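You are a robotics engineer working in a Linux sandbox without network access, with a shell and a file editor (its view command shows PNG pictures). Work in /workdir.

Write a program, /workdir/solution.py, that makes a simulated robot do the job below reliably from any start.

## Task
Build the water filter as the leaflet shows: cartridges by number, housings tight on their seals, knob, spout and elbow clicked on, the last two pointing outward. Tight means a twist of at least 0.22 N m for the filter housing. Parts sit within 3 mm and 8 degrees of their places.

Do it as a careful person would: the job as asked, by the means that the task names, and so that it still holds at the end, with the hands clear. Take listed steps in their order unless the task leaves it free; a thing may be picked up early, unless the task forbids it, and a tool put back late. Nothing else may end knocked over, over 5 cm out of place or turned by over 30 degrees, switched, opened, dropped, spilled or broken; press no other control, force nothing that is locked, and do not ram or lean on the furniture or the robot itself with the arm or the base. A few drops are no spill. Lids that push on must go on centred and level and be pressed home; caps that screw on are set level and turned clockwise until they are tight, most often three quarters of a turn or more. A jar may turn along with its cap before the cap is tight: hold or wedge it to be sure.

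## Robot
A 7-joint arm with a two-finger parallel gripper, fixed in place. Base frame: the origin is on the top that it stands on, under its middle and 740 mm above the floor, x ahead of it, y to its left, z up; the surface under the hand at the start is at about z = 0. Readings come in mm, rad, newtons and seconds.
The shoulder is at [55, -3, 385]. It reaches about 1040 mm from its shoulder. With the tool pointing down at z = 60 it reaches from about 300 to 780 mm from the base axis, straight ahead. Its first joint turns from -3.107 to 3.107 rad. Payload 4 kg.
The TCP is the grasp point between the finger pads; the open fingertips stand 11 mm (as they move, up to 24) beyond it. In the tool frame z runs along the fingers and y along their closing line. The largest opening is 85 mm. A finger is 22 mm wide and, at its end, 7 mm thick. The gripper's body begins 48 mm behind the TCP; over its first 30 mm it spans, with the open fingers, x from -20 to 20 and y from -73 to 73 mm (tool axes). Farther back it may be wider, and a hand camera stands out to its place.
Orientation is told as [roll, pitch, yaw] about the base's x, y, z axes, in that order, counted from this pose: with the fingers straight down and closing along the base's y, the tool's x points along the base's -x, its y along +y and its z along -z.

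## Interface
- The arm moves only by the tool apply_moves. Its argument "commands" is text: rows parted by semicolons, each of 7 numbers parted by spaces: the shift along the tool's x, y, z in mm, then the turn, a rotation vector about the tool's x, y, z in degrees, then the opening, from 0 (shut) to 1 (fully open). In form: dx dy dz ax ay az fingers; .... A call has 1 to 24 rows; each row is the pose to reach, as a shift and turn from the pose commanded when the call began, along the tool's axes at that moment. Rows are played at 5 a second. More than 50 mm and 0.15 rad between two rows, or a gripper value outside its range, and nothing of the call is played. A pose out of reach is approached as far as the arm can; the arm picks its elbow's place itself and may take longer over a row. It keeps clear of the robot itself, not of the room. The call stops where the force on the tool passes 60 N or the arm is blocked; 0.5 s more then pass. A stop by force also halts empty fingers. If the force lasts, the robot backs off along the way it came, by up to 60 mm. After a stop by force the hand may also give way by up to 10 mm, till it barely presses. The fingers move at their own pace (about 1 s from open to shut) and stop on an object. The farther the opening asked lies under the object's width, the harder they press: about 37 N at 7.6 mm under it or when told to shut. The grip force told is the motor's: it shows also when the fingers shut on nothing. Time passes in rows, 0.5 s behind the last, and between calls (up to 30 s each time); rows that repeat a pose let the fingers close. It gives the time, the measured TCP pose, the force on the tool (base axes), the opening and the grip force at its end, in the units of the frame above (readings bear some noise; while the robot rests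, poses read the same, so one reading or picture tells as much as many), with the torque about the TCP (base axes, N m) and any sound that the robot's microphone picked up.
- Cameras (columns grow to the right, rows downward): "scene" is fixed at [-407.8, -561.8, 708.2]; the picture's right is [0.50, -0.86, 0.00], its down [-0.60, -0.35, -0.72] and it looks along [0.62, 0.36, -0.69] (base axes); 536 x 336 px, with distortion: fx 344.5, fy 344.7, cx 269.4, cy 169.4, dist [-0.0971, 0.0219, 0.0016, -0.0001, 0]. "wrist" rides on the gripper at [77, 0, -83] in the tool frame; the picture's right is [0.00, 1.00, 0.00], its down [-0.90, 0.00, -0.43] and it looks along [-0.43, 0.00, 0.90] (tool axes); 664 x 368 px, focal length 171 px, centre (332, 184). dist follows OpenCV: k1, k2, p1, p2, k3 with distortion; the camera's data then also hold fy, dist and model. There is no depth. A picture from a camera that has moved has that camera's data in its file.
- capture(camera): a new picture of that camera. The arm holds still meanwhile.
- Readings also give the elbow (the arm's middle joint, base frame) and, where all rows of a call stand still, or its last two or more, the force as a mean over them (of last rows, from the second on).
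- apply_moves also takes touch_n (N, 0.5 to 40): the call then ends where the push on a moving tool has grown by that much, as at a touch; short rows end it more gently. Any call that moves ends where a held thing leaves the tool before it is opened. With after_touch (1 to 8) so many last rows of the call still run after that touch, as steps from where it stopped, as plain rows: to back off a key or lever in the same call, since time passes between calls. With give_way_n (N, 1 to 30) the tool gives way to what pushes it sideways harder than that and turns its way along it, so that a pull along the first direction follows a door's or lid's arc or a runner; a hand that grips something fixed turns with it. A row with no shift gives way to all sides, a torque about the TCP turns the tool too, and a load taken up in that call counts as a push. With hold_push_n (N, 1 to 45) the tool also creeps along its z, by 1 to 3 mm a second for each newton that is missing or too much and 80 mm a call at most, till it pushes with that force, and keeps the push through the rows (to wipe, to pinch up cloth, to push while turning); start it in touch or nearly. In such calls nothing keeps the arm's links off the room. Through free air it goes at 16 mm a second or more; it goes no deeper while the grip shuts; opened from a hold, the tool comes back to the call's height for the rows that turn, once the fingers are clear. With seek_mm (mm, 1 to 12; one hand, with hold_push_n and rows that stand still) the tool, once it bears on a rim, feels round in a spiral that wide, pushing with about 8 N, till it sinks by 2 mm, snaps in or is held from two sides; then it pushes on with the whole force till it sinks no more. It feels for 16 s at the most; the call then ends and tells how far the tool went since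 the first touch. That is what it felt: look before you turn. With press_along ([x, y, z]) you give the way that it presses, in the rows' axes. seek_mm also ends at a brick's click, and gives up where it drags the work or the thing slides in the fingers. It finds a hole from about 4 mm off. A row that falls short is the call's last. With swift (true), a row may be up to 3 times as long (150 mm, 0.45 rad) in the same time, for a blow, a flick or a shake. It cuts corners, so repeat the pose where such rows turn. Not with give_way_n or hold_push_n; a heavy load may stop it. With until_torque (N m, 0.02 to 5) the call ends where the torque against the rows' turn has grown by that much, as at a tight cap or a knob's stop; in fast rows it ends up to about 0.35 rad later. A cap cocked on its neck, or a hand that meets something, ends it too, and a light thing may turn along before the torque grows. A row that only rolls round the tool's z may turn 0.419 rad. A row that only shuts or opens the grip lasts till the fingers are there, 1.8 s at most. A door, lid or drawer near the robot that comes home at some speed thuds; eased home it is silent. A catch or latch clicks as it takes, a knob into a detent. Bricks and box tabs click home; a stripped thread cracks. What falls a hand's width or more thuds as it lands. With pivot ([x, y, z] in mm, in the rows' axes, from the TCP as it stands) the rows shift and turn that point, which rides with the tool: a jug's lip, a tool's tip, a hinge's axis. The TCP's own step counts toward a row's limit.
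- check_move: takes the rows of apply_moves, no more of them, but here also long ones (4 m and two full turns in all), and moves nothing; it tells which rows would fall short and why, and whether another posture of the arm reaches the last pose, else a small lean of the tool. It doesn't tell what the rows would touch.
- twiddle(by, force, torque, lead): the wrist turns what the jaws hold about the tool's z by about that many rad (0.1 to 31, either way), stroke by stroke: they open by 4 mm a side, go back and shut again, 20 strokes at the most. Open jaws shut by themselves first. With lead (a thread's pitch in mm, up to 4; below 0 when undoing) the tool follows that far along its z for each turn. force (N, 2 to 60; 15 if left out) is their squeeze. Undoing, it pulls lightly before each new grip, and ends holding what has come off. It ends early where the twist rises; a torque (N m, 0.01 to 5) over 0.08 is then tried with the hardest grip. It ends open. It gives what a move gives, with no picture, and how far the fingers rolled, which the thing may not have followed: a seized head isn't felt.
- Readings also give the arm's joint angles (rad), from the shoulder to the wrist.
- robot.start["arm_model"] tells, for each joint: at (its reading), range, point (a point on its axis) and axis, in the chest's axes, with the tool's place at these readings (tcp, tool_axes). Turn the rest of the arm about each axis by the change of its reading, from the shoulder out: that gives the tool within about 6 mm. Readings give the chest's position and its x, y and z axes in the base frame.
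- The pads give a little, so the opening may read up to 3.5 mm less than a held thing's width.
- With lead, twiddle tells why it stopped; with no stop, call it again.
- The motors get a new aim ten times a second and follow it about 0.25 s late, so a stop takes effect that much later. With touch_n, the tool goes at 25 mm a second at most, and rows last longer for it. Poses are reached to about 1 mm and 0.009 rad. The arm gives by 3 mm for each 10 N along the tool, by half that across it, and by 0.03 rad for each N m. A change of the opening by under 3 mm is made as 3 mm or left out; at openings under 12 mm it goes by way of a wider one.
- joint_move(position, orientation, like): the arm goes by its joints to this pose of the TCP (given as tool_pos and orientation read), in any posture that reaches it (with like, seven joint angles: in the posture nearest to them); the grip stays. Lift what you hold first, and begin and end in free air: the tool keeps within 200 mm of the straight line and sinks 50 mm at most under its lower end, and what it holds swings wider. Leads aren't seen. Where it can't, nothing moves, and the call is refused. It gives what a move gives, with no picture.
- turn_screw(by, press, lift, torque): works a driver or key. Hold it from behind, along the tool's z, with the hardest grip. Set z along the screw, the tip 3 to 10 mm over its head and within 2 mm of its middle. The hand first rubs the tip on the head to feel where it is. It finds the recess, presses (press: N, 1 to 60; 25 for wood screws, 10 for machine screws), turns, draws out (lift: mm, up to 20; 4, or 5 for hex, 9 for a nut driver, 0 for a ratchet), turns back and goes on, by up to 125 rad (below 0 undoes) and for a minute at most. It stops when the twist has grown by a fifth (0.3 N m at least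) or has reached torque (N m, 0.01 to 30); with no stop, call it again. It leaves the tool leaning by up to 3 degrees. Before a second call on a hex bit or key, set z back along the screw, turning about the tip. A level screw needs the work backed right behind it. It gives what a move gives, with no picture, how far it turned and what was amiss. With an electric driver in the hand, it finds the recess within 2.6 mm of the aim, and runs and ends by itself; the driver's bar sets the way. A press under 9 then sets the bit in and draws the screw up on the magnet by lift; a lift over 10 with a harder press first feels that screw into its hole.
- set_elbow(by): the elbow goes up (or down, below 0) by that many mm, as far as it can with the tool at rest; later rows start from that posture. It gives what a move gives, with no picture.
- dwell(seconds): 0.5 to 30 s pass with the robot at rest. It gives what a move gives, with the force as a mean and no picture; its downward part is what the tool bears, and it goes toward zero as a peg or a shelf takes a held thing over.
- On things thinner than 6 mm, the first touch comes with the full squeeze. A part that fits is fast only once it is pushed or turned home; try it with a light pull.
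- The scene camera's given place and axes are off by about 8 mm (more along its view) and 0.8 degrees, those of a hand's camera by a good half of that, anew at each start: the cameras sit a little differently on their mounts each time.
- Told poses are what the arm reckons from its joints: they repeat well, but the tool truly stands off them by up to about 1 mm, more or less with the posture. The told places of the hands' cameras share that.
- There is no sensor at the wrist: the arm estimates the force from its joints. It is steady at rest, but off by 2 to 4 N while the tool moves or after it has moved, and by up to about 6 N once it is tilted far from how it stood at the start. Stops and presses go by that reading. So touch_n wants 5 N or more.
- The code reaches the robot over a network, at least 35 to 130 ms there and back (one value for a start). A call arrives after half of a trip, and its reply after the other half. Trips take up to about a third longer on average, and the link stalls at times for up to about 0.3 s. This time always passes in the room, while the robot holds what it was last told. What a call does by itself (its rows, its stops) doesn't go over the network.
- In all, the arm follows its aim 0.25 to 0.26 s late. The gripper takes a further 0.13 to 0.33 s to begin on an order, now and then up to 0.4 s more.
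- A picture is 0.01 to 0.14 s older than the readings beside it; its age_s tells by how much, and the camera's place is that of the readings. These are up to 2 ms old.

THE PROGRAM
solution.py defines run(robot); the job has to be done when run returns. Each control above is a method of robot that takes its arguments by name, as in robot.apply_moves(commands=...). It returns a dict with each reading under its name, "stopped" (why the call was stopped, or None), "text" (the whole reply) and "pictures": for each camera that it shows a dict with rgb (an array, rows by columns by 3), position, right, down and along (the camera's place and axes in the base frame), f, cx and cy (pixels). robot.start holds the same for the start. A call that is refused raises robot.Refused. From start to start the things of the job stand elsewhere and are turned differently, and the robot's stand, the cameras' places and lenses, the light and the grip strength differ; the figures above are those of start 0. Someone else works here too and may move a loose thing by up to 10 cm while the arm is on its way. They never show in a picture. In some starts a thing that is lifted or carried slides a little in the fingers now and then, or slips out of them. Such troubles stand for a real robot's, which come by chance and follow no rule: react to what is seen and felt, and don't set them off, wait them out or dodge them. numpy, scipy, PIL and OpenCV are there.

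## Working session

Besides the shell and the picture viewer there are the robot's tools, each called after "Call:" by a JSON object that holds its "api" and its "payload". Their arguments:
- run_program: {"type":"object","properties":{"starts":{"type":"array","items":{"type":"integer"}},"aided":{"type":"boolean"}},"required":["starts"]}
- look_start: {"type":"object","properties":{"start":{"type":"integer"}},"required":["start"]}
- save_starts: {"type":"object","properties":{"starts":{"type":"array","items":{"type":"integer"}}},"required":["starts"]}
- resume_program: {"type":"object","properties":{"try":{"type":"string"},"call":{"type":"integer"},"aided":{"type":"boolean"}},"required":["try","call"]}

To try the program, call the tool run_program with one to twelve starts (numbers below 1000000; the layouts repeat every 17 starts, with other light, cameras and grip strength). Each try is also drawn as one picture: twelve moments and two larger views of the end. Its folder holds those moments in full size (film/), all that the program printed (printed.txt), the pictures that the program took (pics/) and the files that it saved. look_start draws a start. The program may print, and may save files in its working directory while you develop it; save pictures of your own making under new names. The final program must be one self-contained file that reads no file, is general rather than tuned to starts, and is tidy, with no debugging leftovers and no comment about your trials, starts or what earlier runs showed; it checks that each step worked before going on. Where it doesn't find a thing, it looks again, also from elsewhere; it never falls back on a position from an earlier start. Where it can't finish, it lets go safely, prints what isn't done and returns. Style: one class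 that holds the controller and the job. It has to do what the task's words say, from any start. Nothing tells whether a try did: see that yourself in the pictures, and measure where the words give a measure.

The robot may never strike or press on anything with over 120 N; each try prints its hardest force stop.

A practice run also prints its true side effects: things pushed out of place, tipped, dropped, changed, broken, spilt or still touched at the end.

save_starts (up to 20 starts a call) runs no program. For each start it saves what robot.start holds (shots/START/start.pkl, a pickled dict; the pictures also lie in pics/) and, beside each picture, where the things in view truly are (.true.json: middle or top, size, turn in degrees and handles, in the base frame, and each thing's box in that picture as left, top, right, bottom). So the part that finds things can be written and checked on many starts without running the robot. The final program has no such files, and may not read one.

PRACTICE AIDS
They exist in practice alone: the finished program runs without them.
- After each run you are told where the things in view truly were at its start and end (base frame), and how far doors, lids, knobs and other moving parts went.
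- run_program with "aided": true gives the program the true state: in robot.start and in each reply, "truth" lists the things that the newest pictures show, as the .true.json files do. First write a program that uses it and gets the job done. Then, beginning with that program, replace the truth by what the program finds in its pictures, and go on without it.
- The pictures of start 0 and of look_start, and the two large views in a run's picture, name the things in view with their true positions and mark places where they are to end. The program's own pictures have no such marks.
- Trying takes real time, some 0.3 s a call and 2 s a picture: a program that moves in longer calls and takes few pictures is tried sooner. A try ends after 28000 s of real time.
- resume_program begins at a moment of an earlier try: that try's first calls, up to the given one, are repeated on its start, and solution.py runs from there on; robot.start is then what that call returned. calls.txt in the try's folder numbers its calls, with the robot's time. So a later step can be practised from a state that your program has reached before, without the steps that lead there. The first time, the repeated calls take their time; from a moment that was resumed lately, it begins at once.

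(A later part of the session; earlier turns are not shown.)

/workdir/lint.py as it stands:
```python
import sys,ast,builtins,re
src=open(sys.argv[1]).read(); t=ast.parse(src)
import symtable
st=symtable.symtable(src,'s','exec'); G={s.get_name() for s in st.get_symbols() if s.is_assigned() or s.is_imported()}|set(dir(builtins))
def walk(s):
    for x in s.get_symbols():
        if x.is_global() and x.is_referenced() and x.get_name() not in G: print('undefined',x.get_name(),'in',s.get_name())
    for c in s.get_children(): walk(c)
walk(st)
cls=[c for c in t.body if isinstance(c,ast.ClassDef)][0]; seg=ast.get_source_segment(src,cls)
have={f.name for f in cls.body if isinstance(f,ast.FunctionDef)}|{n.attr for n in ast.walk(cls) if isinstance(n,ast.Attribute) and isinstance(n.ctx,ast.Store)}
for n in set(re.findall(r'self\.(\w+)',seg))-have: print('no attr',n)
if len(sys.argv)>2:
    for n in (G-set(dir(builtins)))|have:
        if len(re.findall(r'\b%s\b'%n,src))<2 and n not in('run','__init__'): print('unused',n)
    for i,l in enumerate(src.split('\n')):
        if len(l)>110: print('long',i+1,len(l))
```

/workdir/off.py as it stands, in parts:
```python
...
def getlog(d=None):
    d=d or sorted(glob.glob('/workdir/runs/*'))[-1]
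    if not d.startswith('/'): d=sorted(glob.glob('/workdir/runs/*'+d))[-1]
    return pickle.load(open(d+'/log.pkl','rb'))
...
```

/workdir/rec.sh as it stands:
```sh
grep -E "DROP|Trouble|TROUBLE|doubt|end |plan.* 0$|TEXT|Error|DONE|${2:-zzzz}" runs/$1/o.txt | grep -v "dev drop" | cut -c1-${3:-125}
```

View /workdir/runs/046_start301/film.png

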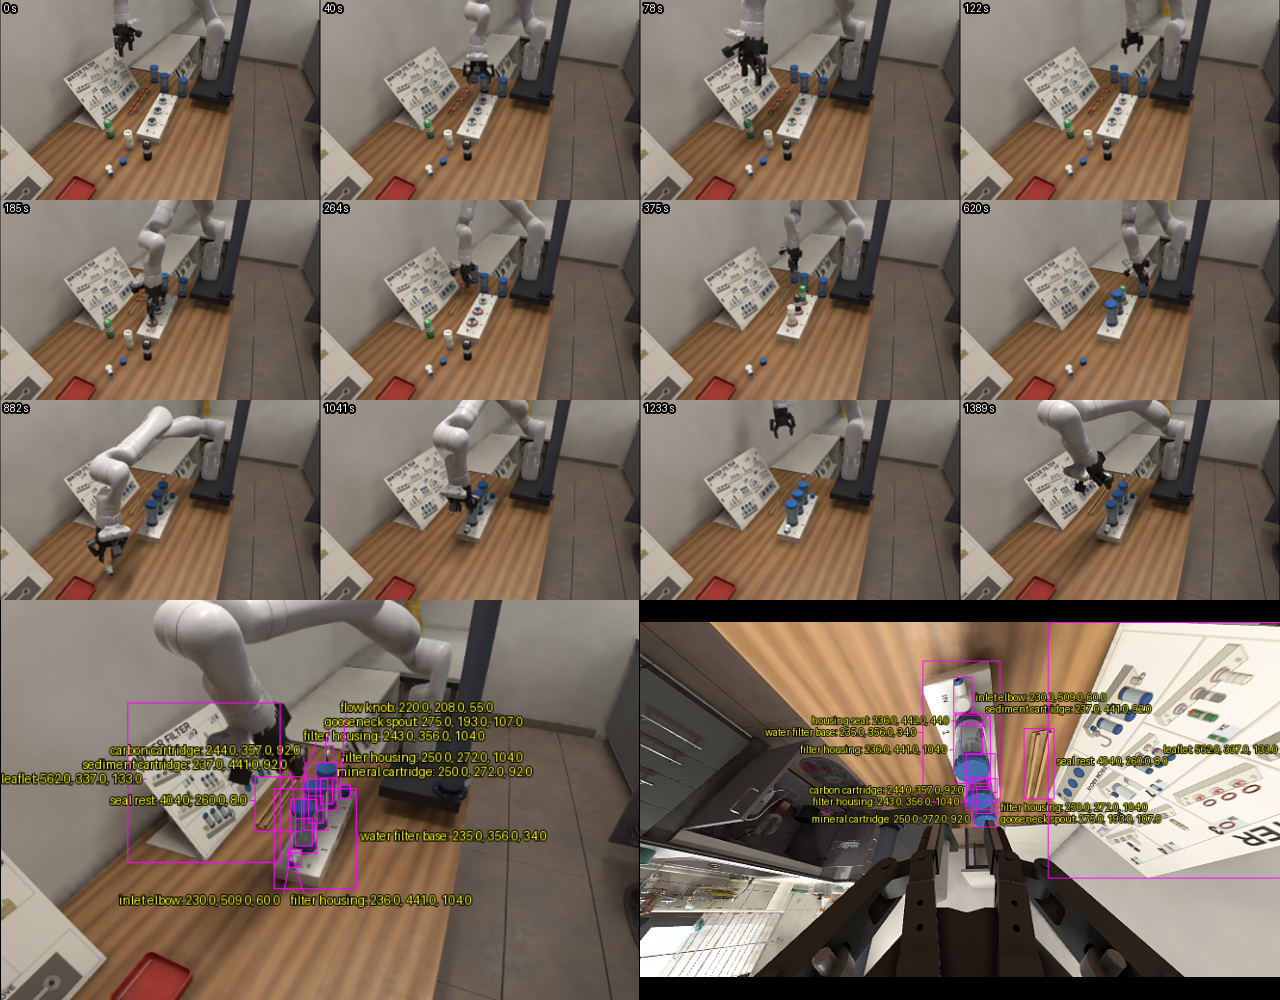

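```bash
cd /workdir && cp solution.py /workdir/dev/clean_046.py && ./mk.sh && cat mk.sh && ls dev && sed -n 1,80p dev/dbg.py 2>/dev/null | head -120
```

```text
cd /workdir; cat src/*.py dev/wrap.py $1 > solution.py; python -c "import solution"; python lint.py solution.py
clean_046.py
e1.py
e2.py
e3.py
e4.py
e5.py
e6.py
e7.py
e8.py
lib0.py
state.py
wrap.py
x1.py
x2.py
x3.py
x4.py
x5.py
x6.py
```

Call:
{"api": "run_program", "payload": {"starts": [301,307], "aided": true}}

```text
start 301: the program ran to its end; ended at 1488 s after 678 calls; force stops 0; side effects: none; picture: runs/047_start301/film.png
truly, at the start (base frame, mm): water filter base middle [237.0, 357.0, 34.0], turned -85.0 degrees; housing seal middle [398.0, 349.0, 19.0], turned -86.0 degrees; sediment cartridge middle [280.0, 586.0, 50.0], turned -75.0 degrees; housing seal middle [405.0, 259.0, 19.0], turned -86.0 degrees; carbon cartridge middle [185.0, 603.0, 50.0], turned -75.0 degrees; housing seal middle [412.0, 170.0, 19.0], turned -86.0 degrees; mineral cartridge middle [399.0, 562.0, 50.0], turned 71.0 degrees; filter housing middle [190.0, 112.0, 58.0], turned -70.0 degrees; filter housing middle [312.0, 100.0, 58.0], turned -148.0 degrees; filter housing middle [416.0, 20.0, 58.0], turned -87.0 degrees; gooseneck spout middle [241.0, -29.0, 65.0], turned -45.0 degrees; inlet elbow middle [287.0, 729.0, 18.0], turned -38.0 degrees; flow knob middle [267.0, 666.0, 13.0], turned -145.0 degrees; leaflet middle [562.0, 337.0, 133.0], turned -88.0 degrees; seal rest middle [405.0, 259.0, 8.0], turned -86.0 degrees
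truly, at the end (base frame, mm): water filter base middle [235.0, 356.0, 34.0], turned -86.0 degrees; housing seal middle [237.0, 442.0, 44.0], turned -60.0 degrees; sediment cartridge middle [237.0, 441.0, 92.0], turned -50.0 degrees; carbon cartridge middle [243.0, 357.0, 92.0], turned -85.0 degrees; mineral cartridge middle [250.0, 272.0, 92.0], turned 70.0 degrees; filter housing middle [250.0, 272.0, 104.0], turned -46.0 degrees; filter housing middle [243.0, 357.0, 104.0], turned -102.0 degrees; filter housing middle [237.0, 441.0, 104.0], turned -41.0 degrees; gooseneck spout middle [274.0, 193.0, 107.0], turned -86.0 degrees; inlet elbow middle [231.0, 510.0, 60.0], turned -83.0 degrees; flow knob middle [219.0, 208.0, 55.0], turned -39.0 degrees; seal rest middle [404.0, 261.0, 8.0], turned -86.0 degrees; leaflet middle [562.0, 337.0, 133.0], turned -88.0 degrees

start 307: the program ran to its end; ended at 1500 s after 664 calls; force stops 0; side effects: none; picture: runs/047_start307/film.png
truly, at the start (base frame, mm): water filter base middle [436.0, -77.0, 34.0], turned -49.0 degrees; housing seal middle [473.0, 58.0, 19.0], turned -46.0 degrees; sediment cartridge middle [328.0, 183.0, 50.0], turned -75.0 degrees; housing seal middle [535.0, -7.0, 19.0], turned -46.0 degrees; carbon cartridge middle [238.0, 28.0, 50.0], turned 37.0 degrees; housing seal middle [598.0, -72.0, 19.0], turned -46.0 degrees; mineral cartridge middle [402.0, 153.0, 50.0], turned 132.0 degrees; filter housing middle [441.0, -307.0, 58.0], turned -142.0 degrees; filter housing middle [653.0, -259.0, 58.0], turned -44.0 degrees; filter housing middle [742.0, -153.0, 58.0], turned -17.0 degrees; gooseneck spout middle [529.0, -436.0, 65.0], turned -152.0 degrees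; inlet elbow middle [154.0, 224.0, 18.0], turned 155.0 degrees; flow knob middle [371.0, 231.0, 13.0], turned -34.0 degrees; leaflet middle [667.0, 147.0, 133.0], turned -45.0 degrees; seal rest middle [535.0, -7.0, 8.0], turned -46.0 degrees
truly, at the end (base frame, mm): water filter base middle [434.0, -78.0, 34.0], turned -48.0 degrees; sediment cartridge middle [383.0, -10.0, 92.0], turned 30.0 degrees; carbon cartridge middle [440.0, -73.0, 92.0], turned 7.0 degrees; mineral cartridge middle [497.0, -136.0, 92.0], turned 95.0 degrees; filter housing middle [383.0, -10.0, 104.0], turned -114.0 degrees; filter housing middle [497.0, -136.0, 104.0], turned -41.0 degrees; filter housing middle [440.0, -73.0, 104.0], turned -37.0 degrees; gooseneck spout middle [564.0, -184.0, 107.0], turned -48.0 degrees; inlet elbow middle [337.0, 41.0, 60.0], turned -47.0 degrees; flow knob middle [512.0, -205.0, 55.0], turned -45.0 degrees; seal rest middle [536.0, -9.0, 8.0], turned -46.0 degrees; leaflet middle [667.0, 147.0, 133.0], turned -45.0 degrees
```

```bash
cd /workdir && for r in 047_start301 047_start307; do echo == $r; ./rec.sh $r "MOVED|pointing|Trouble|Giving|press|top|probe" | cut -c1-150 | tail -60; done; cat calls.py
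```

```text
== 047_start301
275 probe [0 0] 52.9
292 top -0.8
309 probe [0 0] 59.6
312 probe [0 4.5] 66.7
315 probe [0 0] 59.6
331 top -0.6
347 probe [0 0] 55.9
350 probe [0 4.5] 55.8
353 probe [0 0] 55.2
356 probe [1.5 0] 52.8
359 probe [-1.5 0] 56
362 probe [0 1.5] 55.9
365 probe [0 -1.5] 55
368 probe [3 0] 51.2
371 probe [-3 0] 55.8
374 probe [4.5 0] 43.2
379 top 0.7
380 press 0.5 [-1.4 -2.7 25.4] 92
394 probe [0 0] 55.9
397 probe [0 4.5] 56.1
400 probe [0 0] 56.1
403 probe [1.5 0] 55.4
406 probe [-1.5 0] 56.1
409 probe [0 1.5] 56
412 probe [0 -1.5] 56.1
415 probe [3 0] 44.1
432 probe [0 0] 55.6
435 probe [0 4.5] 55.3
438 probe [0 0] 54.5
441 probe [1.5 0] 54.4
444 probe [-1.5 0] 54
447 probe [0 1.5] 53.5
450 probe [0 -1.5] 53.1
453 probe [3 0] 52.5
456 probe [-3 0] 41.6
462 pointing 0.21 true [0.6 -5.8 1] tilt 0 yaw -0
466 top 0.49
467 press 0.5 [-3.1 -3.9 25.7] 103
468 press 1.5 [-2.2 -3.3 25.2] 103
469 press 3 [-2.2 -2.8 25.2] 103
470 press 2 [-3.5 -6.3 35.9] 103
Trouble: the elbow does not sit as it should
471 TROUBLE 0 [232.4 519.6 103.2] [232 511 60] tilt 6;
504 doubt elbow inf 0.47 [-144.6 8.03 60] 0 true [0.8 -0.1 0] tilt 0 yaw -1
Trouble: the hand met something in its way
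513 TROUBLE 1 [232 504.4 69.6] [232 510 60] tilt 0;
544 doubt elbow inf 0.49 [-144.4 7.88 60] 0 true [0.7 0 0] tilt 0 yaw 1
Trouble: the hand met something in its way
553 TROUBLE 2 [229.3 527 74.3] [232 510 60] tilt 0;
584 doubt elbow inf 0.47 [-144.5 8.22 60] 0 true [0.6 0.1 0] tilt 0 yaw 1
Trouble: the hand met something in its way
593 TROUBLE 3 [232.6 504.3 77.9] [232 510 60] tilt 0;
624 doubt elbow inf 0.49 [-144.5 6.88 60] 0 true [0.3 0.3 0] tilt 0 yaw 3
Trouble: the hand met something in its way
633 TROUBLE 4 [231.3 503.5 70] [231 510 60] tilt 0;
664 doubt elbow inf 0.49 [-144.3 7.15 60] 0 true [0.2 0.2 0] tilt 0 yaw 3
Trouble: the hand met something in its way
673 TROUBLE 5 [229.3 527.3 74.5] [232 510 60] tilt 0;
Giving up: the elbow could not be fitted. Not fitted: elbow
678 DONE sed 0 car 0 min 1 hou 1 hou 1 hou 1 kno 1 spo 2/y0 elb 1/y3
== 047_start307
204 TROUBLE 0 [381.1 110.1 245.1] [279 148 18] tilt 90;
237 doubt sediment inf 0.23 [-82.3 11.3 92] 0 true [-109.9 155.4 -74] tilt 90
242 doubt sediment 1.42 0.94 [-271.6 30.4 17] 1.57 true [1.3 1 1] tilt 90
244 end sediment 0 1.03 
247 end sediment 100 2.32 
247 plan sediment 68.1 34 [0.57 279 27.5 2.69 0 0] 0
261 plan sediment 28.3 34 [0.93 509.5 29.5 0.24 0.63 -0] 0
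263 MOVED sediment cartridge [328 183 50] [283 218 17] tilt 90
277 MOVED sediment cartridge [279 148 18] [278 161 50] tilt 0
288 probe [0 0] 41.8
304 probe [0 0] 42
320 probe [0 0] 42
338 probe [0 0] 52.9
355 top -0.9
372 probe [0 0] 53.4
388 top -1.2
405 probe [0 0] 53.4
421 top -1.2
431 TEXT apply_moves stopped in row 12: the held thing left the tool; the commanded pose is now the measured one
Trouble: the knob slipped out of the fingers
432 MOVED flow knob [371 231 13] [382 171 13] tilt 0
432 TROUBLE 0 [389.7 134.4 249.1] [382 171 13] tilt 0;
466 doubt knob inf 0 [146.3 -27.3 55] 0 
470 doubt knob 1.74 0.83 [-217.4 128.3 16.3] 0.26 true [0.3 1.9 -3.3] tilt 0
485 probe [0 0] 60.4
488 probe [0 4.5] 60.5
491 probe [0 0] 60
494 probe [1.5 0] 56.4
497 probe [-1.5 0] 60.5
500 probe [0 1.5] 59.9
503 probe [0 -1.5] 60
506 probe [3 0] 50.6
511 top 0.2
512 press 0.5 [-4.9 5.3 24.6] 91.5
526 probe [0 0] 75
529 probe [0 4.5] 74.8
532 probe [0 0] 74.9
535 probe [1.5 0] 75.1
538 probe [-1.5 0] 74.8
541 probe [0 1.5] 74.9
544 probe [0 -1.5] 74.7
547 probe [3 0] 74.7
550 probe [-3 0] 74.9
553 probe [4.5 0] 62.6
556 plan elbow 22.2 16 [0.88 282.8 32.4 -1.33 0.21 -0.1] 0
570 MOVED inlet elbow [154 224 18] [341 219 18] tilt 0
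582 probe [0 0] 48.8
588 pointing -7.4 true [2.8 -0.3 1] tilt 0 yaw -7
Trouble: the elbow does not sit as it should
589 TROUBLE 0 [326.1 38.2 140.2] [338 41 61] tilt 0;
620 doubt elbow inf 0.43 [-145 7.67 60] 0 true [1.9 -0.7 1] tilt 0 yaw 1
635 probe [0 0] 51.7
638 probe [0 4.5] 54.8
641 probe [0 0] 52.6
644 probe [1.5 0] 54
647 probe [-1.5 0] 42.1
653 pointing 1.87 true [1 -0.4 1] tilt 0 yaw 1
657 top 0.49
658 press 0.5 [-1.5 2.6 24.3] 103
664 DONE sed 1 car 0 min 0 hou 1 hou 1 hou 1 kno 1 spo 1/y0 elb 1/y1
import sys
exec(open('/workdir/off.py').read())
def calls(d,a,b,w=90):
    S,L=getlog(d)
    for i in range(a,b+1):
        n,k,r=L[i-1]
        if isinstance(r,str): print(i,n,r[:w]); continue
        if 'tool_pos' not in r: print(i,n); continue
        print(i,n[:5],{a:b for a,b in k.items() if a!='commands'} or '',k.get('commands','').count(';')+1,np.round(r['tool_pos'],1),'F',np.round(r['force'],0),'gap %.1f/%.0f'%(r['finger_gap'],r['finger_force']),str(r['stopped'] or '')[:w],r.get('heard') or '')
if __name__=='__main__': calls(sys.argv[1],int(sys.argv[2]),int(sys.argv[3]),int((sys.argv+[90])[4]))
```

```bash
cd /workdir && python calls.py 047_start301 425 476 40; ./rec.sh 047_start301 "locate|load|base " | tail -22 | cut -c1-140; python - <<'E'
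exec(open('/workdir/off.py').read())
S,L=getlog('047_start301')
for i,(n,k,r) in enumerate(L):
    if isinstance(r,dict) and (r.get('heard') or 'heard' in str(r.get('text'))):
        print(i+1,n,r.get('heard'), [l for l in str(r.get('text')).split('\n') if 'heard' in l])
E
```

```text
425 apply {'touch_n': 8} 9 [274.4 738.5  33.2] F [-1.  1.  1.] gap 30.4/0  
426 apply  2 [274.4 738.7  33.7] F [-1.  1.  1.] gap 16.4/40  
427 apply  5 [269.8 733.2  67.8] F [-2.  1.  1.] gap 16.4/40  
428 apply  13 [228.1 530.6 120.2] F [-3.  2.  0.] gap 16.4/39  
429 capture
430 apply  2 [228.7 531.6 120.2] F [-2.  2.  0.] gap 16.4/40  
431 apply  2 [228.9 531.3 121.3] F [-3.  3.  0.] gap 16.4/40  
432 apply {'touch_n': 6} 22 [229.2 531.2  89.2] F [-4.  1.  2.] gap 16.4/39 stopped in row 17: the force on the tool 
433 apply  3 [228.8 531.4 112.7] F [-1.  1. -1.] gap 16.4/40  
434 apply  3 [224.3 530.3 112.7] F [-0.  0. -2.] gap 16.4/40  
435 apply {'touch_n': 6} 18 [224.2 530.8  88.9] F [-2.  0.  0.] gap 16.4/39 stopped in row 13: the force on the tool 
436 apply  3 [223.8 530.9 112.1] F [-2. -1. -1.] gap 16.4/40  
437 apply  3 [228.9 531.7 111.8] F [-3. -2. -1.] gap 16.4/40  
438 apply {'touch_n': 6} 18 [229.1 531.7  88.1] F [-1.  0. -1.] gap 16.4/40 stopped in row 13: the force on the tool 
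439 apply  3 [229.  531.3 111.8] F [-1.  0. -2.] gap 16.4/40  
440 apply  2 [228.3 532.6 112.4] F [-1.  0. -2.] gap 16.4/39  
441 apply {'touch_n': 6} 18 [228.7 533.   88. ] F [-1.  0. -0.] gap 16.4/40 stopped in row 13: the force on the tool 
442 apply  3 [228.5 532.5 110.9] F [-2.  0. -2.] gap 16.4/40  
443 apply  2 [229.6 530.  111.1] F [-1.  1. -0.] gap 16.4/40  
444 apply {'touch_n': 6} 18 [229.1 529.7  87.6] F [-0. -0. -0.] gap 16.4/40 stopped in row 13: the force on the tool 
445 apply  3 [228.6 529.7 111.7] F [-0.  2. -1.] gap 16.4/40  
446 apply  2 [227.  530.8 112.2] F [ 0.  2. -1.] gap 16.4/40  
447 apply {'touch_n': 6} 18 [227.5 530.9  87.1] F [-1.  1. -0.] gap 16.4/40 stopped in row 14: the force on the tool 
448 apply  3 [227.7 531.5 110.4] F [-3.  1. -2.] gap 16.4/40  
449 apply  2 [230.6 530.9 110.4] F [-3.  1. -1.] gap 16.4/40  
450 apply {'touch_n': 6} 17 [230.8 531.6  86.7] F [ 0.  1. -1.] gap 16.4/39 stopped in row 14: the force on the tool 
451 apply  3 [230.8 530.7 110.2] F [-2.  2. -2.] gap 16.4/40  
452 apply  2 [228.4 533.9 110. ] F [-1.  2. -2.] gap 16.4/40  
453 apply {'touch_n': 6} 17 [228.9 534.7  86.1] F [-3.  1. -0.] gap 16.4/40 stopped in row 13: the force on the tool 
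454 apply  3 [228.8 534.4 109.4] F [-1. -1. -2.] gap 16.4/40  
455 apply  3 [229.4 528.  109.7] F [-2.  0. -1.] gap 16.4/40  
456 apply {'touch_n': 6} 17 [229.  527.9  75.2] F [-4.  1. -0.] gap 16.4/40 stopped in row 17: the force on the tool 
457 apply  2 [229.  527.8  75.2] F [-3.  1. -0.] gap 32.0/0  
458 apply  5 [229.4 528.2 125.4] F [-0.  0. -1.] gap 32.0/0  
459 apply  9 [227.8 492.1 200.1] F [-2. -1.  1.] gap 85.2/0  
460 capture
461 apply  21 [222.8 518.  139.7] F [-2. -1. -0.] gap 85.2/0  
462 capture
463 apply  24 [232.1 515.  138.9] F [-0.  0.  0.] gap 0.0/33  
464 apply  1 [232.2 514.8 139.2] F [0. 1. 0.] gap 0.0/32  
465 apply  3 [232.5 514.8 123.1] F [-1. -0. -0.] gap 0.0/32  
466 apply {'touch_n': 6} 16 [232.8 516.5 104.2] F [-1. -0.  0.] gap 0.0/30 stopped in row 15: the force on the tool 
467 apply {'hold_push_n': 25, 'press_along': [-0.10452846326765397, 4.579669976578771e-16, 0.9945218953682736]} 14 [232.4 519.4 103.3] F [-3. -4. 26.] gap 0.0/30  
468 apply {'hold_push_n': 25, 'press_along': [-0.11176599215128519, -0.004968652065171976, 0.993722131933819]} 14 [232.3 519.4 103.3] F [-2. -3. 25.] gap 0.0/30  
469 apply {'hold_push_n': 25, 'press_along': [-0.11176599215128519, -0.004968652065171976, 0.993722131933819]} 14 [232.4 519.4 103.3] F [-2. -3. 25.] gap 0.0/30  
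470 apply {'hold_push_n': 35, 'press_along': [-0.11176599215128519, -0.004968652065171976, 0.993722131933819]} 14 [232.4 519.6 103.2] F [-4. -6. 36.] gap 0.0/30  
471 capture
472 apply  2 [232.5 519.8 103.8] F [-2. -0. -1.] gap 8.0/0  
473 apply  5 [232.9 515.4 126.3] F [-2. -1. -2.] gap 8.0/0  snap
474 apply  8 [232.9 516.  339.3] F [-1.  0. -0.] gap 8.0/0  
475 apply  20 [ 299.3 -141.4  342.7] F [ 1. -1. -1.] gap 85.2/0  
476 capture
548 locate elbow 0.63 true [0.2 -0.6 0] tilt 0 yaw 1 
Trouble: the hand met something in its way
553 TROUBLE 2 [229.3 527 74.3] [232 510 60] tilt 0;
580 base 0.91 [0.19 -0.26]
584 doubt elbow inf 0.47 [-144.5 8.22 60] 0 true [0.6 0.1 0] tilt 0 yaw 1
586 locate elbow 0.55 true [0.4 -0.6 0] tilt 0 yaw 1 
588 locate elbow 0.56 true [0.5 -0.6 0] tilt 0 yaw 0 
Trouble: the hand met something in its way
593 TROUBLE 3 [232.6 504.3 77.9] [232 510 60] tilt 0;
620 base 0.91 [0.17 0.25]
624 doubt elbow inf 0.49 [-144.5 6.88 60] 0 true [0.3 0.3 0] tilt 0 yaw 3
626 locate elbow 0.41 true [0.3 -0.2 0] tilt 0 yaw 4 
628 locate elbow 0.42 true [0.4 0.1 0] tilt 0 yaw 2 
Trouble: the hand met something in its way
633 TROUBLE 4 [231.3 503.5 70] [231 510 60] tilt 0;
660 base 0.91 [-0.22 -0.07]
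664 doubt elbow inf 0.49 [-144.3 7.15 60] 0 true [0.2 0.2 0] tilt 0 yaw 3
666 locate elbow 0.55 true [0.3 0.3 0] tilt 0 yaw 3 
668 locate elbow 0.56 true [0.5 0.2 0] tilt 0 yaw 1 
Trouble: the hand met something in its way
673 TROUBLE 5 [229.3 527.3 74.5] [232 510 60] tilt 0;
678 DONE sed 0 car 0 min 1 hou 1 hou 1 hou 1 kno 1 spo 2/y0 elb 1/y3
380 apply_moves snap ['heard: snap']
416 apply_moves snap ['heard: snap']
473 apply_moves snap ['heard: snap']
```

```bash
cd /workdir && ./rec.sh 047_start301 "locate|load|base |plan" | awk '$1>300 && $1<510' | cut -c1-140; grep -n "def part_on" -A14 src/*.py; grep -n "def is_on" -A8 src/*.py;  grep -n "def press_pose" -A22 src/*.py
```

```text
303 base 1 [0 -0.41]
303 load housing true [-0.1 -0.3 -0.1] tilt 0
306 base 1 [-0.5 0.21]
306 load housing true [-0.3 -0.5 -0.4] tilt 0
328 base 1 [1.17 -0.9]
332 plan knob 23.5 28 [1.47 600.2 32.7 2.1 0.52 0] 1
334 locate knob 1 true [0.9 0.3 0] tilt 0 
336 locate knob 1 true [0.9 0.1 0] tilt 0 
344 base 1 [-4.18 -0.24]
344 load knob true [1.1 -0.4 0.5] tilt 0
381 plan spout 10.7 8 [-0.35 254 111.4 -0.44 0.31 -0] 1
383 locate spout 0.85 true [-1.1 -0.2 -0.9] tilt 0 yaw -2 
385 locate spout 0.87 true [-0.7 0 -0.9] tilt 0 yaw -1 
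391 base 1 [0 -0.05]
391 load spout true [0.4 -0.2 -0.4] tilt 0 yaw -1
418 plan elbow 12.2 16 [1.32 709.7 32.4 1.17 0 -0.21] 1
421 locate elbow 0.79 true [0.4 0.2 0] tilt 0 yaw 1 
423 locate elbow 0.77 true [0.4 0.4 0] tilt 0 yaw 1 
429 base 1 [0 0.89]
429 load elbow true [0.5 -0.2 0.4] tilt 0 yaw -0
471 TROUBLE 0 [232.4 519.6 103.2] [232 511 60] tilt 6;
499 base 0.91 [3.8 -0.32]
504 doubt elbow inf 0.47 [-144.6 8.03 60] 0 true [0.8 -0.1 0] tilt 0 yaw -1
504 plan elbow 7.39 26 [1.31 619.6 69.7 0.4 0.31 0] 1
506 locate elbow 0.61 true [0.1 -0.7 0] tilt 0 yaw 0 
508 locate elbow 0.59 true [0.1 -0.8 0] tilt 0 yaw 0 
src/d_find.py:236:def part_on(world, kind, seat):
src/d_find.py-237-    """The part that has been put on a seat or is seen to lie there, if any."""
src/d_find.py-238-    for part in world.parts:
src/d_find.py-239-        if part.kind == kind and is_on(part, world.base @ seat):
src/d_find.py-240-            if part.seat is None and kind not in POINTING:
src/d_find.py-241-                part.seat, part.pose = seat, world.base @ seat
src/d_find.py-242-            return part if part.seat is not None else None
src/d_find.py-243-    return None
src/d_find.py-244-
src/d_find.py-245-
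src/d_find.py-246-def find_rest(world):
src/d_find.py-247-    """The pose of the wooden rest under the row of seals, or None."""
src/d_find.py-248-    row = np.array([part.pose[:2, 3] for part in world.parts
src/d_find.py-249-                    if part.kind == 'seal' and abs(part.pose[2, 3] - REST_TOP) < 3])
src/d_find.py-250-    if len(row) < 2:
src/d_find.py:139:def is_on(part, goal):
src/d_find.py-140-    """Whether a part lies so near its goal that it only needs fastening."""
src/d_find.py-141-    offset = np.linalg.inv(goal) @ part.pose
src/d_find.py-142-    limits = (7, 20, 0.6) if part.kind == 'seal' else (3, 10, 0.2)
src/d_find.py-143-    return np.less((length(offset[:2, 3]), offset[2, 3], tilt_of(offset)), limits).all()
src/d_find.py-144-
src/d_find.py-145-
src/d_find.py:146:def is_on_post(world, part):
src/d_find.py-147-    return part.kind in POINTING and is_on(part, world.base @ dict(STEPS)[part.kind])
src/d_find.py-148-
src/d_find.py-149-
src/d_find.py-150-def is_camouflaged(world, part):
src/d_find.py-151-    """Whether a part is the elbow on its post, where it hardly stands out against the base."""
src/d_find.py-152-    return part.kind == 'elbow' and is_on_post(world, part)
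src/d_find.py-153-
src/d_find.py-154-
src/e_plan.py:344:def press_pose(world, part, hand):
src/e_plan.py-345-    """The easiest pose with the shut fingertips on top of a part."""
src/e_plan.py-346-    poses = poses_onto(carried(part.pose, (0, 0, HEIGHTS[part.kind])), 0, LEANS)
src/e_plan.py-347-    return easiest(pose_costs(ground_of(world, part), poses, 0), poses, hand)
src/e_plan.py-348-
src/e_plan.py-349-
src/e_plan.py-350-def straddle_pose(world, seal, way):
src/e_plan.py-351-    """The easiest pose with the fingertips on a seal astride its neck, closing about along a way."""
src/e_plan.py-352-    poses = poses_onto(carried(seal.pose, (0, 0, HEIGHTS['seal'])), STRADDLE, LEANS[:4])
src/e_plan.py-353-    return poses[(pose_costs(ground_of(world, seal), poses, 70) - 20 * abs(poses[:, :3, 1] @ way)).argmin()]
src/e_plan.py-354-
src/e_plan.py-355-
src/e_plan.py-356-def turning_pose(world, housing, hand):
src/e_plan.py-357-    """The easiest grasp of a housing that allows a clockwise stroke."""
src/e_plan.py-358-    poses = housing.pose @ TURNING_GRIP.holds
src/e_plan.py-359-    costs = pose_costs(ground_of(world, housing), poses, TURNING_GRIP.gap).reshape(-1, len(ALL_ROUND))
src/e_plan.py-360-    steps = round(STROKE / np.radians(ALL_ROUND.step))
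src/e_plan.py-361-    costs = np.max([np.roll(costs, step, 1) for step in range(steps + 1)], 0).ravel()
src/e_plan.py-362-    return easiest(costs + 30 * (tilt_of(poses) < PI - 0.01), poses, hand)
src/e_plan.py-363-
src/e_plan.py-364-
src/e_plan.py-365-def resting_place(world, load):
src/e_plan.py-366-    """The easiest free place to stand the load."""
```

```bash
cd /workdir && ./rec.sh 047_start307 "locate|load|base |plan" | awk '$1>465 && $1<670' | cut -c1-140
```

```text
466 doubt knob inf 0 [146.3 -27.3 55] 0 
470 doubt knob 1.74 0.83 [-217.4 128.3 16.3] 0.26 true [0.3 1.9 -3.3] tilt 0
470 plan knob 3.32 28 [0.52 379 31.2 -1.75 -0.05 -0.04] 1
473 locate knob 0.85 true [-0.3 0.6 -3.3] tilt 0 
475 locate knob 0.82 true [-0.3 0.4 -3.3] tilt 0 
482 base 1 [0.02 0.68]
482 load knob true [-1 0 -2.6] tilt 15
513 plan spout 2 8 [-0.73 644.9 111.7 -1.91 0 0] 1
515 locate spout 0.63 true [-2.6 0.9 -0.9] tilt 0 yaw 1 
517 locate spout 0.61 true [-2.4 1 -0.9] tilt 0 yaw 2 
523 base 1 [0 -0.23]
523 load spout true [-6.1 -0.3 -19.3] tilt 0 yaw 0
556 plan elbow 22.2 16 [0.88 282.8 32.4 -1.33 0.21 -0.1] 0
558 locate elbow 0.68 true [1.4 0.7 0] tilt 0 yaw -0 
560 locate elbow 0.68 true [1.4 0.6 0] tilt 0 yaw -0 
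568 plan elbow 8.45 26 [0.72 407.7 27.9 0.33 0.21 0] 1
570 locate elbow 0.82 true [1.1 -0.5 0] tilt 0 yaw 0 
572 locate elbow 0.74 true [0.9 -0.4 0] tilt 0 yaw -0 
579 base 1 [-0 -0.9]
579 load elbow true [0.7 -1.8 0.4] tilt 1 yaw -9
589 TROUBLE 0 [326.1 38.2 140.2] [338 41 61] tilt 0;
616 base 0.93 [-0.19 0.27]
620 doubt elbow inf 0.43 [-145 7.67 60] 0 true [1.9 -0.7 1] tilt 0 yaw 1
620 plan elbow 11.1 26 [0.35 259.7 69.9 1.81 0.21 0] 1
623 locate elbow 0.41 true [0.1 -1.8 1] tilt 0 yaw 4 
625 locate elbow 0.58 true [0.7 -0.9 1] tilt 0 yaw 1 
632 base 1 [-0 -0.18]
632 load elbow true [1.2 -0.9 1.6] tilt 0 yaw 0
664 DONE sed 1 car 0 min 0 hou 1 hou 1 hou 1 kno 1 spo 1/y0 elb 1/y1
```

```bash
cd /workdir && sed -n '/^def find_edges/,$p' src/c_see.py; cat lib.py
```

```text
def find_edges(view, pixels, normals, colour, reach):
    """Where, within reach along the outward normals, the colour ends; and which were found."""
    steps = np.arange(-reach - 2.5, reach + 2.51, 0.5)
    path = pixels[:, None] + normals[:, None] * steps[:, None]
    slope = length(ndimage.gaussian_filter1d(sample(view.image, path) * view.gain, 1.3, 1, 1))
    share = sample(view.maps[colour], path) / 100
    before, at, after = slope[:, 3:-5], slope[:, 4:-4], slope[:, 5:-3]
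    fall = (share[:, :-8] - share[:, 8:]) * (at >= before) * (at >= after)
    rows = np.arange(len(pixels))
    best = np.argmax(fall * np.sqrt(at), 1)
    before, at, after = before[rows, best], at[rows, best], after[rows, best]
    offset = steps[best + 4] + 0.25 * (before - after) / np.minimum(before - 2 * at + after, -1e-9)
    found = pixels + normals * np.clip(offset, -reach - 1, reach + 1)[:, None]
    return found, (fall[rows, best] > 0.3) & (sample(view.clear, found) > 0.99)


def match_outline(view, outline, reach):
    """Pairs an outline, pieces of (colour, points, tangents, inner point), with a view's edges."""
    pairs, count = [np.zeros((0, 7))], 0
    for colour, points, tangents, inner in outline:
        pixels = project(view, points)
        normals = unit((project(view, points + 0.1 * tangents) - pixels)[:, ::-1] * [1, -1])
        normals *= np.sign(((pixels - project(view, inner)) * normals).sum(1))[:, None]
        shown = sample(view.clear, pixels) > 0.99
        if shown.any():
            found, good = find_edges(view, pixels[shown], normals[shown], colour, reach)
            pairs.append(np.hstack([points[shown], found, normals[shown]])[good])
            count += shown.sum()
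    pairs = np.vstack(pairs)
    return Record(view=view, points=pairs[:, :3], pixels=pairs[:, 3:5], normals=pairs[:, 5:],
                  count=count)


def misses(matches, motion, mount=None):
    """How many pixels each matched point lies off its edge after a motion of the thing."""
    return np.concatenate([
        ((project(m.view, carried(motion, m.points), None if mount is None else m.view.told @ mount)
          - m.pixels) * m.normals).sum(1) for m in matches])


def base_outline(pose, view, density=1):
    """The rounded upper edges of the base where they stand out against what is behind."""
    eye, pieces = local(pose, view.pose[:3, 3]), []
    core = BASE_SIZE * [0.5, 0.5, 1] - BASE_ROUNDING
    for axis, count in ((0, 28), (1, 56)):
        along = np.eye(3)[1 - axis]
        for out in (np.eye(3)[axis], -np.eye(3)[axis]):
            middle = (out + [0, 0, 1]) * core
            if (eye - middle) @ out < 0:
                normal = unit(np.cross(along, eye - middle))
                middle = middle + BASE_ROUNDING * normal * np.sign(normal @ out)
                points = middle + np.linspace(-1, 1, count * density)[:, None] * along * (core - 5)
                pieces.append(('white', carried(pose, points), pose[:3, 1 - axis],
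                               carried(pose, middle - 10 * out)))
    return pieces


def pad_outline(view):
    """The inner edges of the fully open pads, along their ends and their far sides."""
    tool, pieces = view.told @ np.linalg.inv(CAMERA), []
    for y in (-42.7, 42.7):
        for ends in (((-7, y, 10), (4, y, 10)), ((-11, y, 4), (-11, y, -14))):
            points = carried(tool, np.linspace(*ends, 3))
            pieces.append(('black', points, points[1] - points[0], carried(tool, (0, y, -8))))
    return pieces


def search_white(views, height, area, half, yaws, zones):
    """The best (score, pose) of a flat pattern; zones gives its white and its other points."""
    step = 4
    grid = carried(area, lattice(*[np.arange(-h, h + 1, step) for h in half], [height])[:, :, 0])
    white = seen(views, grid, 'white').astype(np.float32)
    patch = lattice(*[np.arange(-240, 241, step)] * 2, [0])[:, :, 0]
    guesses = []
    for yaw in yaws:
        inside, around = zones(*local(standing(0, 0, 0, yaw), patch).transpose(2, 0, 1)[:2])
        score = cv2.filter2D(white, -1, inside / inside.sum() - around / around.sum())
        guesses.append((score.max(), *grid.reshape(-1, 3)[score.argmax(), :2], yaw))
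    score, x, y, yaw = max(guesses)
    return score, standing(x, y, 0, yaw + yaw_of(area))


def search_base(views):
    """The rough pose of the white slab, either way round, or None."""
    def zones(x, y):
        beyond = np.maximum(abs(x) - BASE_SIZE[0] / 2, abs(y) - BASE_SIZE[1] / 2)
        return (beyond < 0) & (beyond > -25), (beyond > 0) & (beyond < 25)

    score, pose = search_white(views, BASE_SIZE[2], standing(250, 0), (650, 850),
                               np.arange(0, PI, 0.05), zones)
    DBG('slab', score)
    return pose if score > 0.5 else None


def both_ways(pose):
    return pose, pose @ standing(0, 0, 0, PI)


def spigots_shown(views, base):
    """How blue the places of the spigots are; they stand off the base's middle line."""
    spigots = np.vstack([circle(3, 62, 6) + (*socket, 0) for socket in SOCKETS])
    return seen(views, carried(base, spigots), 'blue').mean()


def search_leaflet(views, base):
    """The middle of the leaflet's foot edge behind the base, with y toward its back, or None."""
    def zones(x, y):
        beyond = np.maximum(abs(x) - LEAFLET_WIDTH / 2, -y)
        return (beyond < 0) & (beyond > -20) & (y < 70), (beyond > 0) & (beyond < 20) & (y < 70)

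    score, pose = search_white(views, 0, base @ standing(0, 260), (460, 220),
                               np.arange(-0.7, 0.7, 0.025), zones)
    DBG('leaflet', score)
    return pose if score > 0.45 else None


def calibrate(views, base):
    """The camera's true seat on its mount and the base's pose, from the base's and pads' edges."""
    mount, values = np.eye(4), np.zeros(9)
    spread = np.array([50, 50, 0.5, 15, 15, 15, 0.025, 0.025, 0.025])

    def unpack(v):
        return base @ standing(v[0], v[1], 0, v[2]), pose_of(v[3:6], v[6:])

    def errors(v):
        new_pose, new_mount = unpack(v)
        return np.r_[misses(matches, new_pose @ np.linalg.inv(pose), new_mount),
                     misses(pads, np.eye(4), new_mount), v / spread]

    pose = base
    for reach in (12, 8, 4, 2, 1.5):
        matches = [match_outline(view, base_outline(pose, view), reach) for view in views]
        pads = [match_outline(unmasked(view), pad_outline(view) if reach < 3 else [], reach)
                for view in views]
        result = least_squares(errors, values, loss='cauchy', f_scale=reach / 5, x_scale=spread)
        values = result.x
        pose, mount = unpack(values)
        views = [mounted(view, mount) for view in views]
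    support = (abs(result.fun[:-9]) < 1).sum() / max(1, sum(m.count for m in matches + pads))
    DBG(values[3:6], np.degrees(values[6:]), support, np.median(abs(result.fun)))
    return mount, pose, support


exec(open('/workdir/t42.py').read().split("def job")[0])
```

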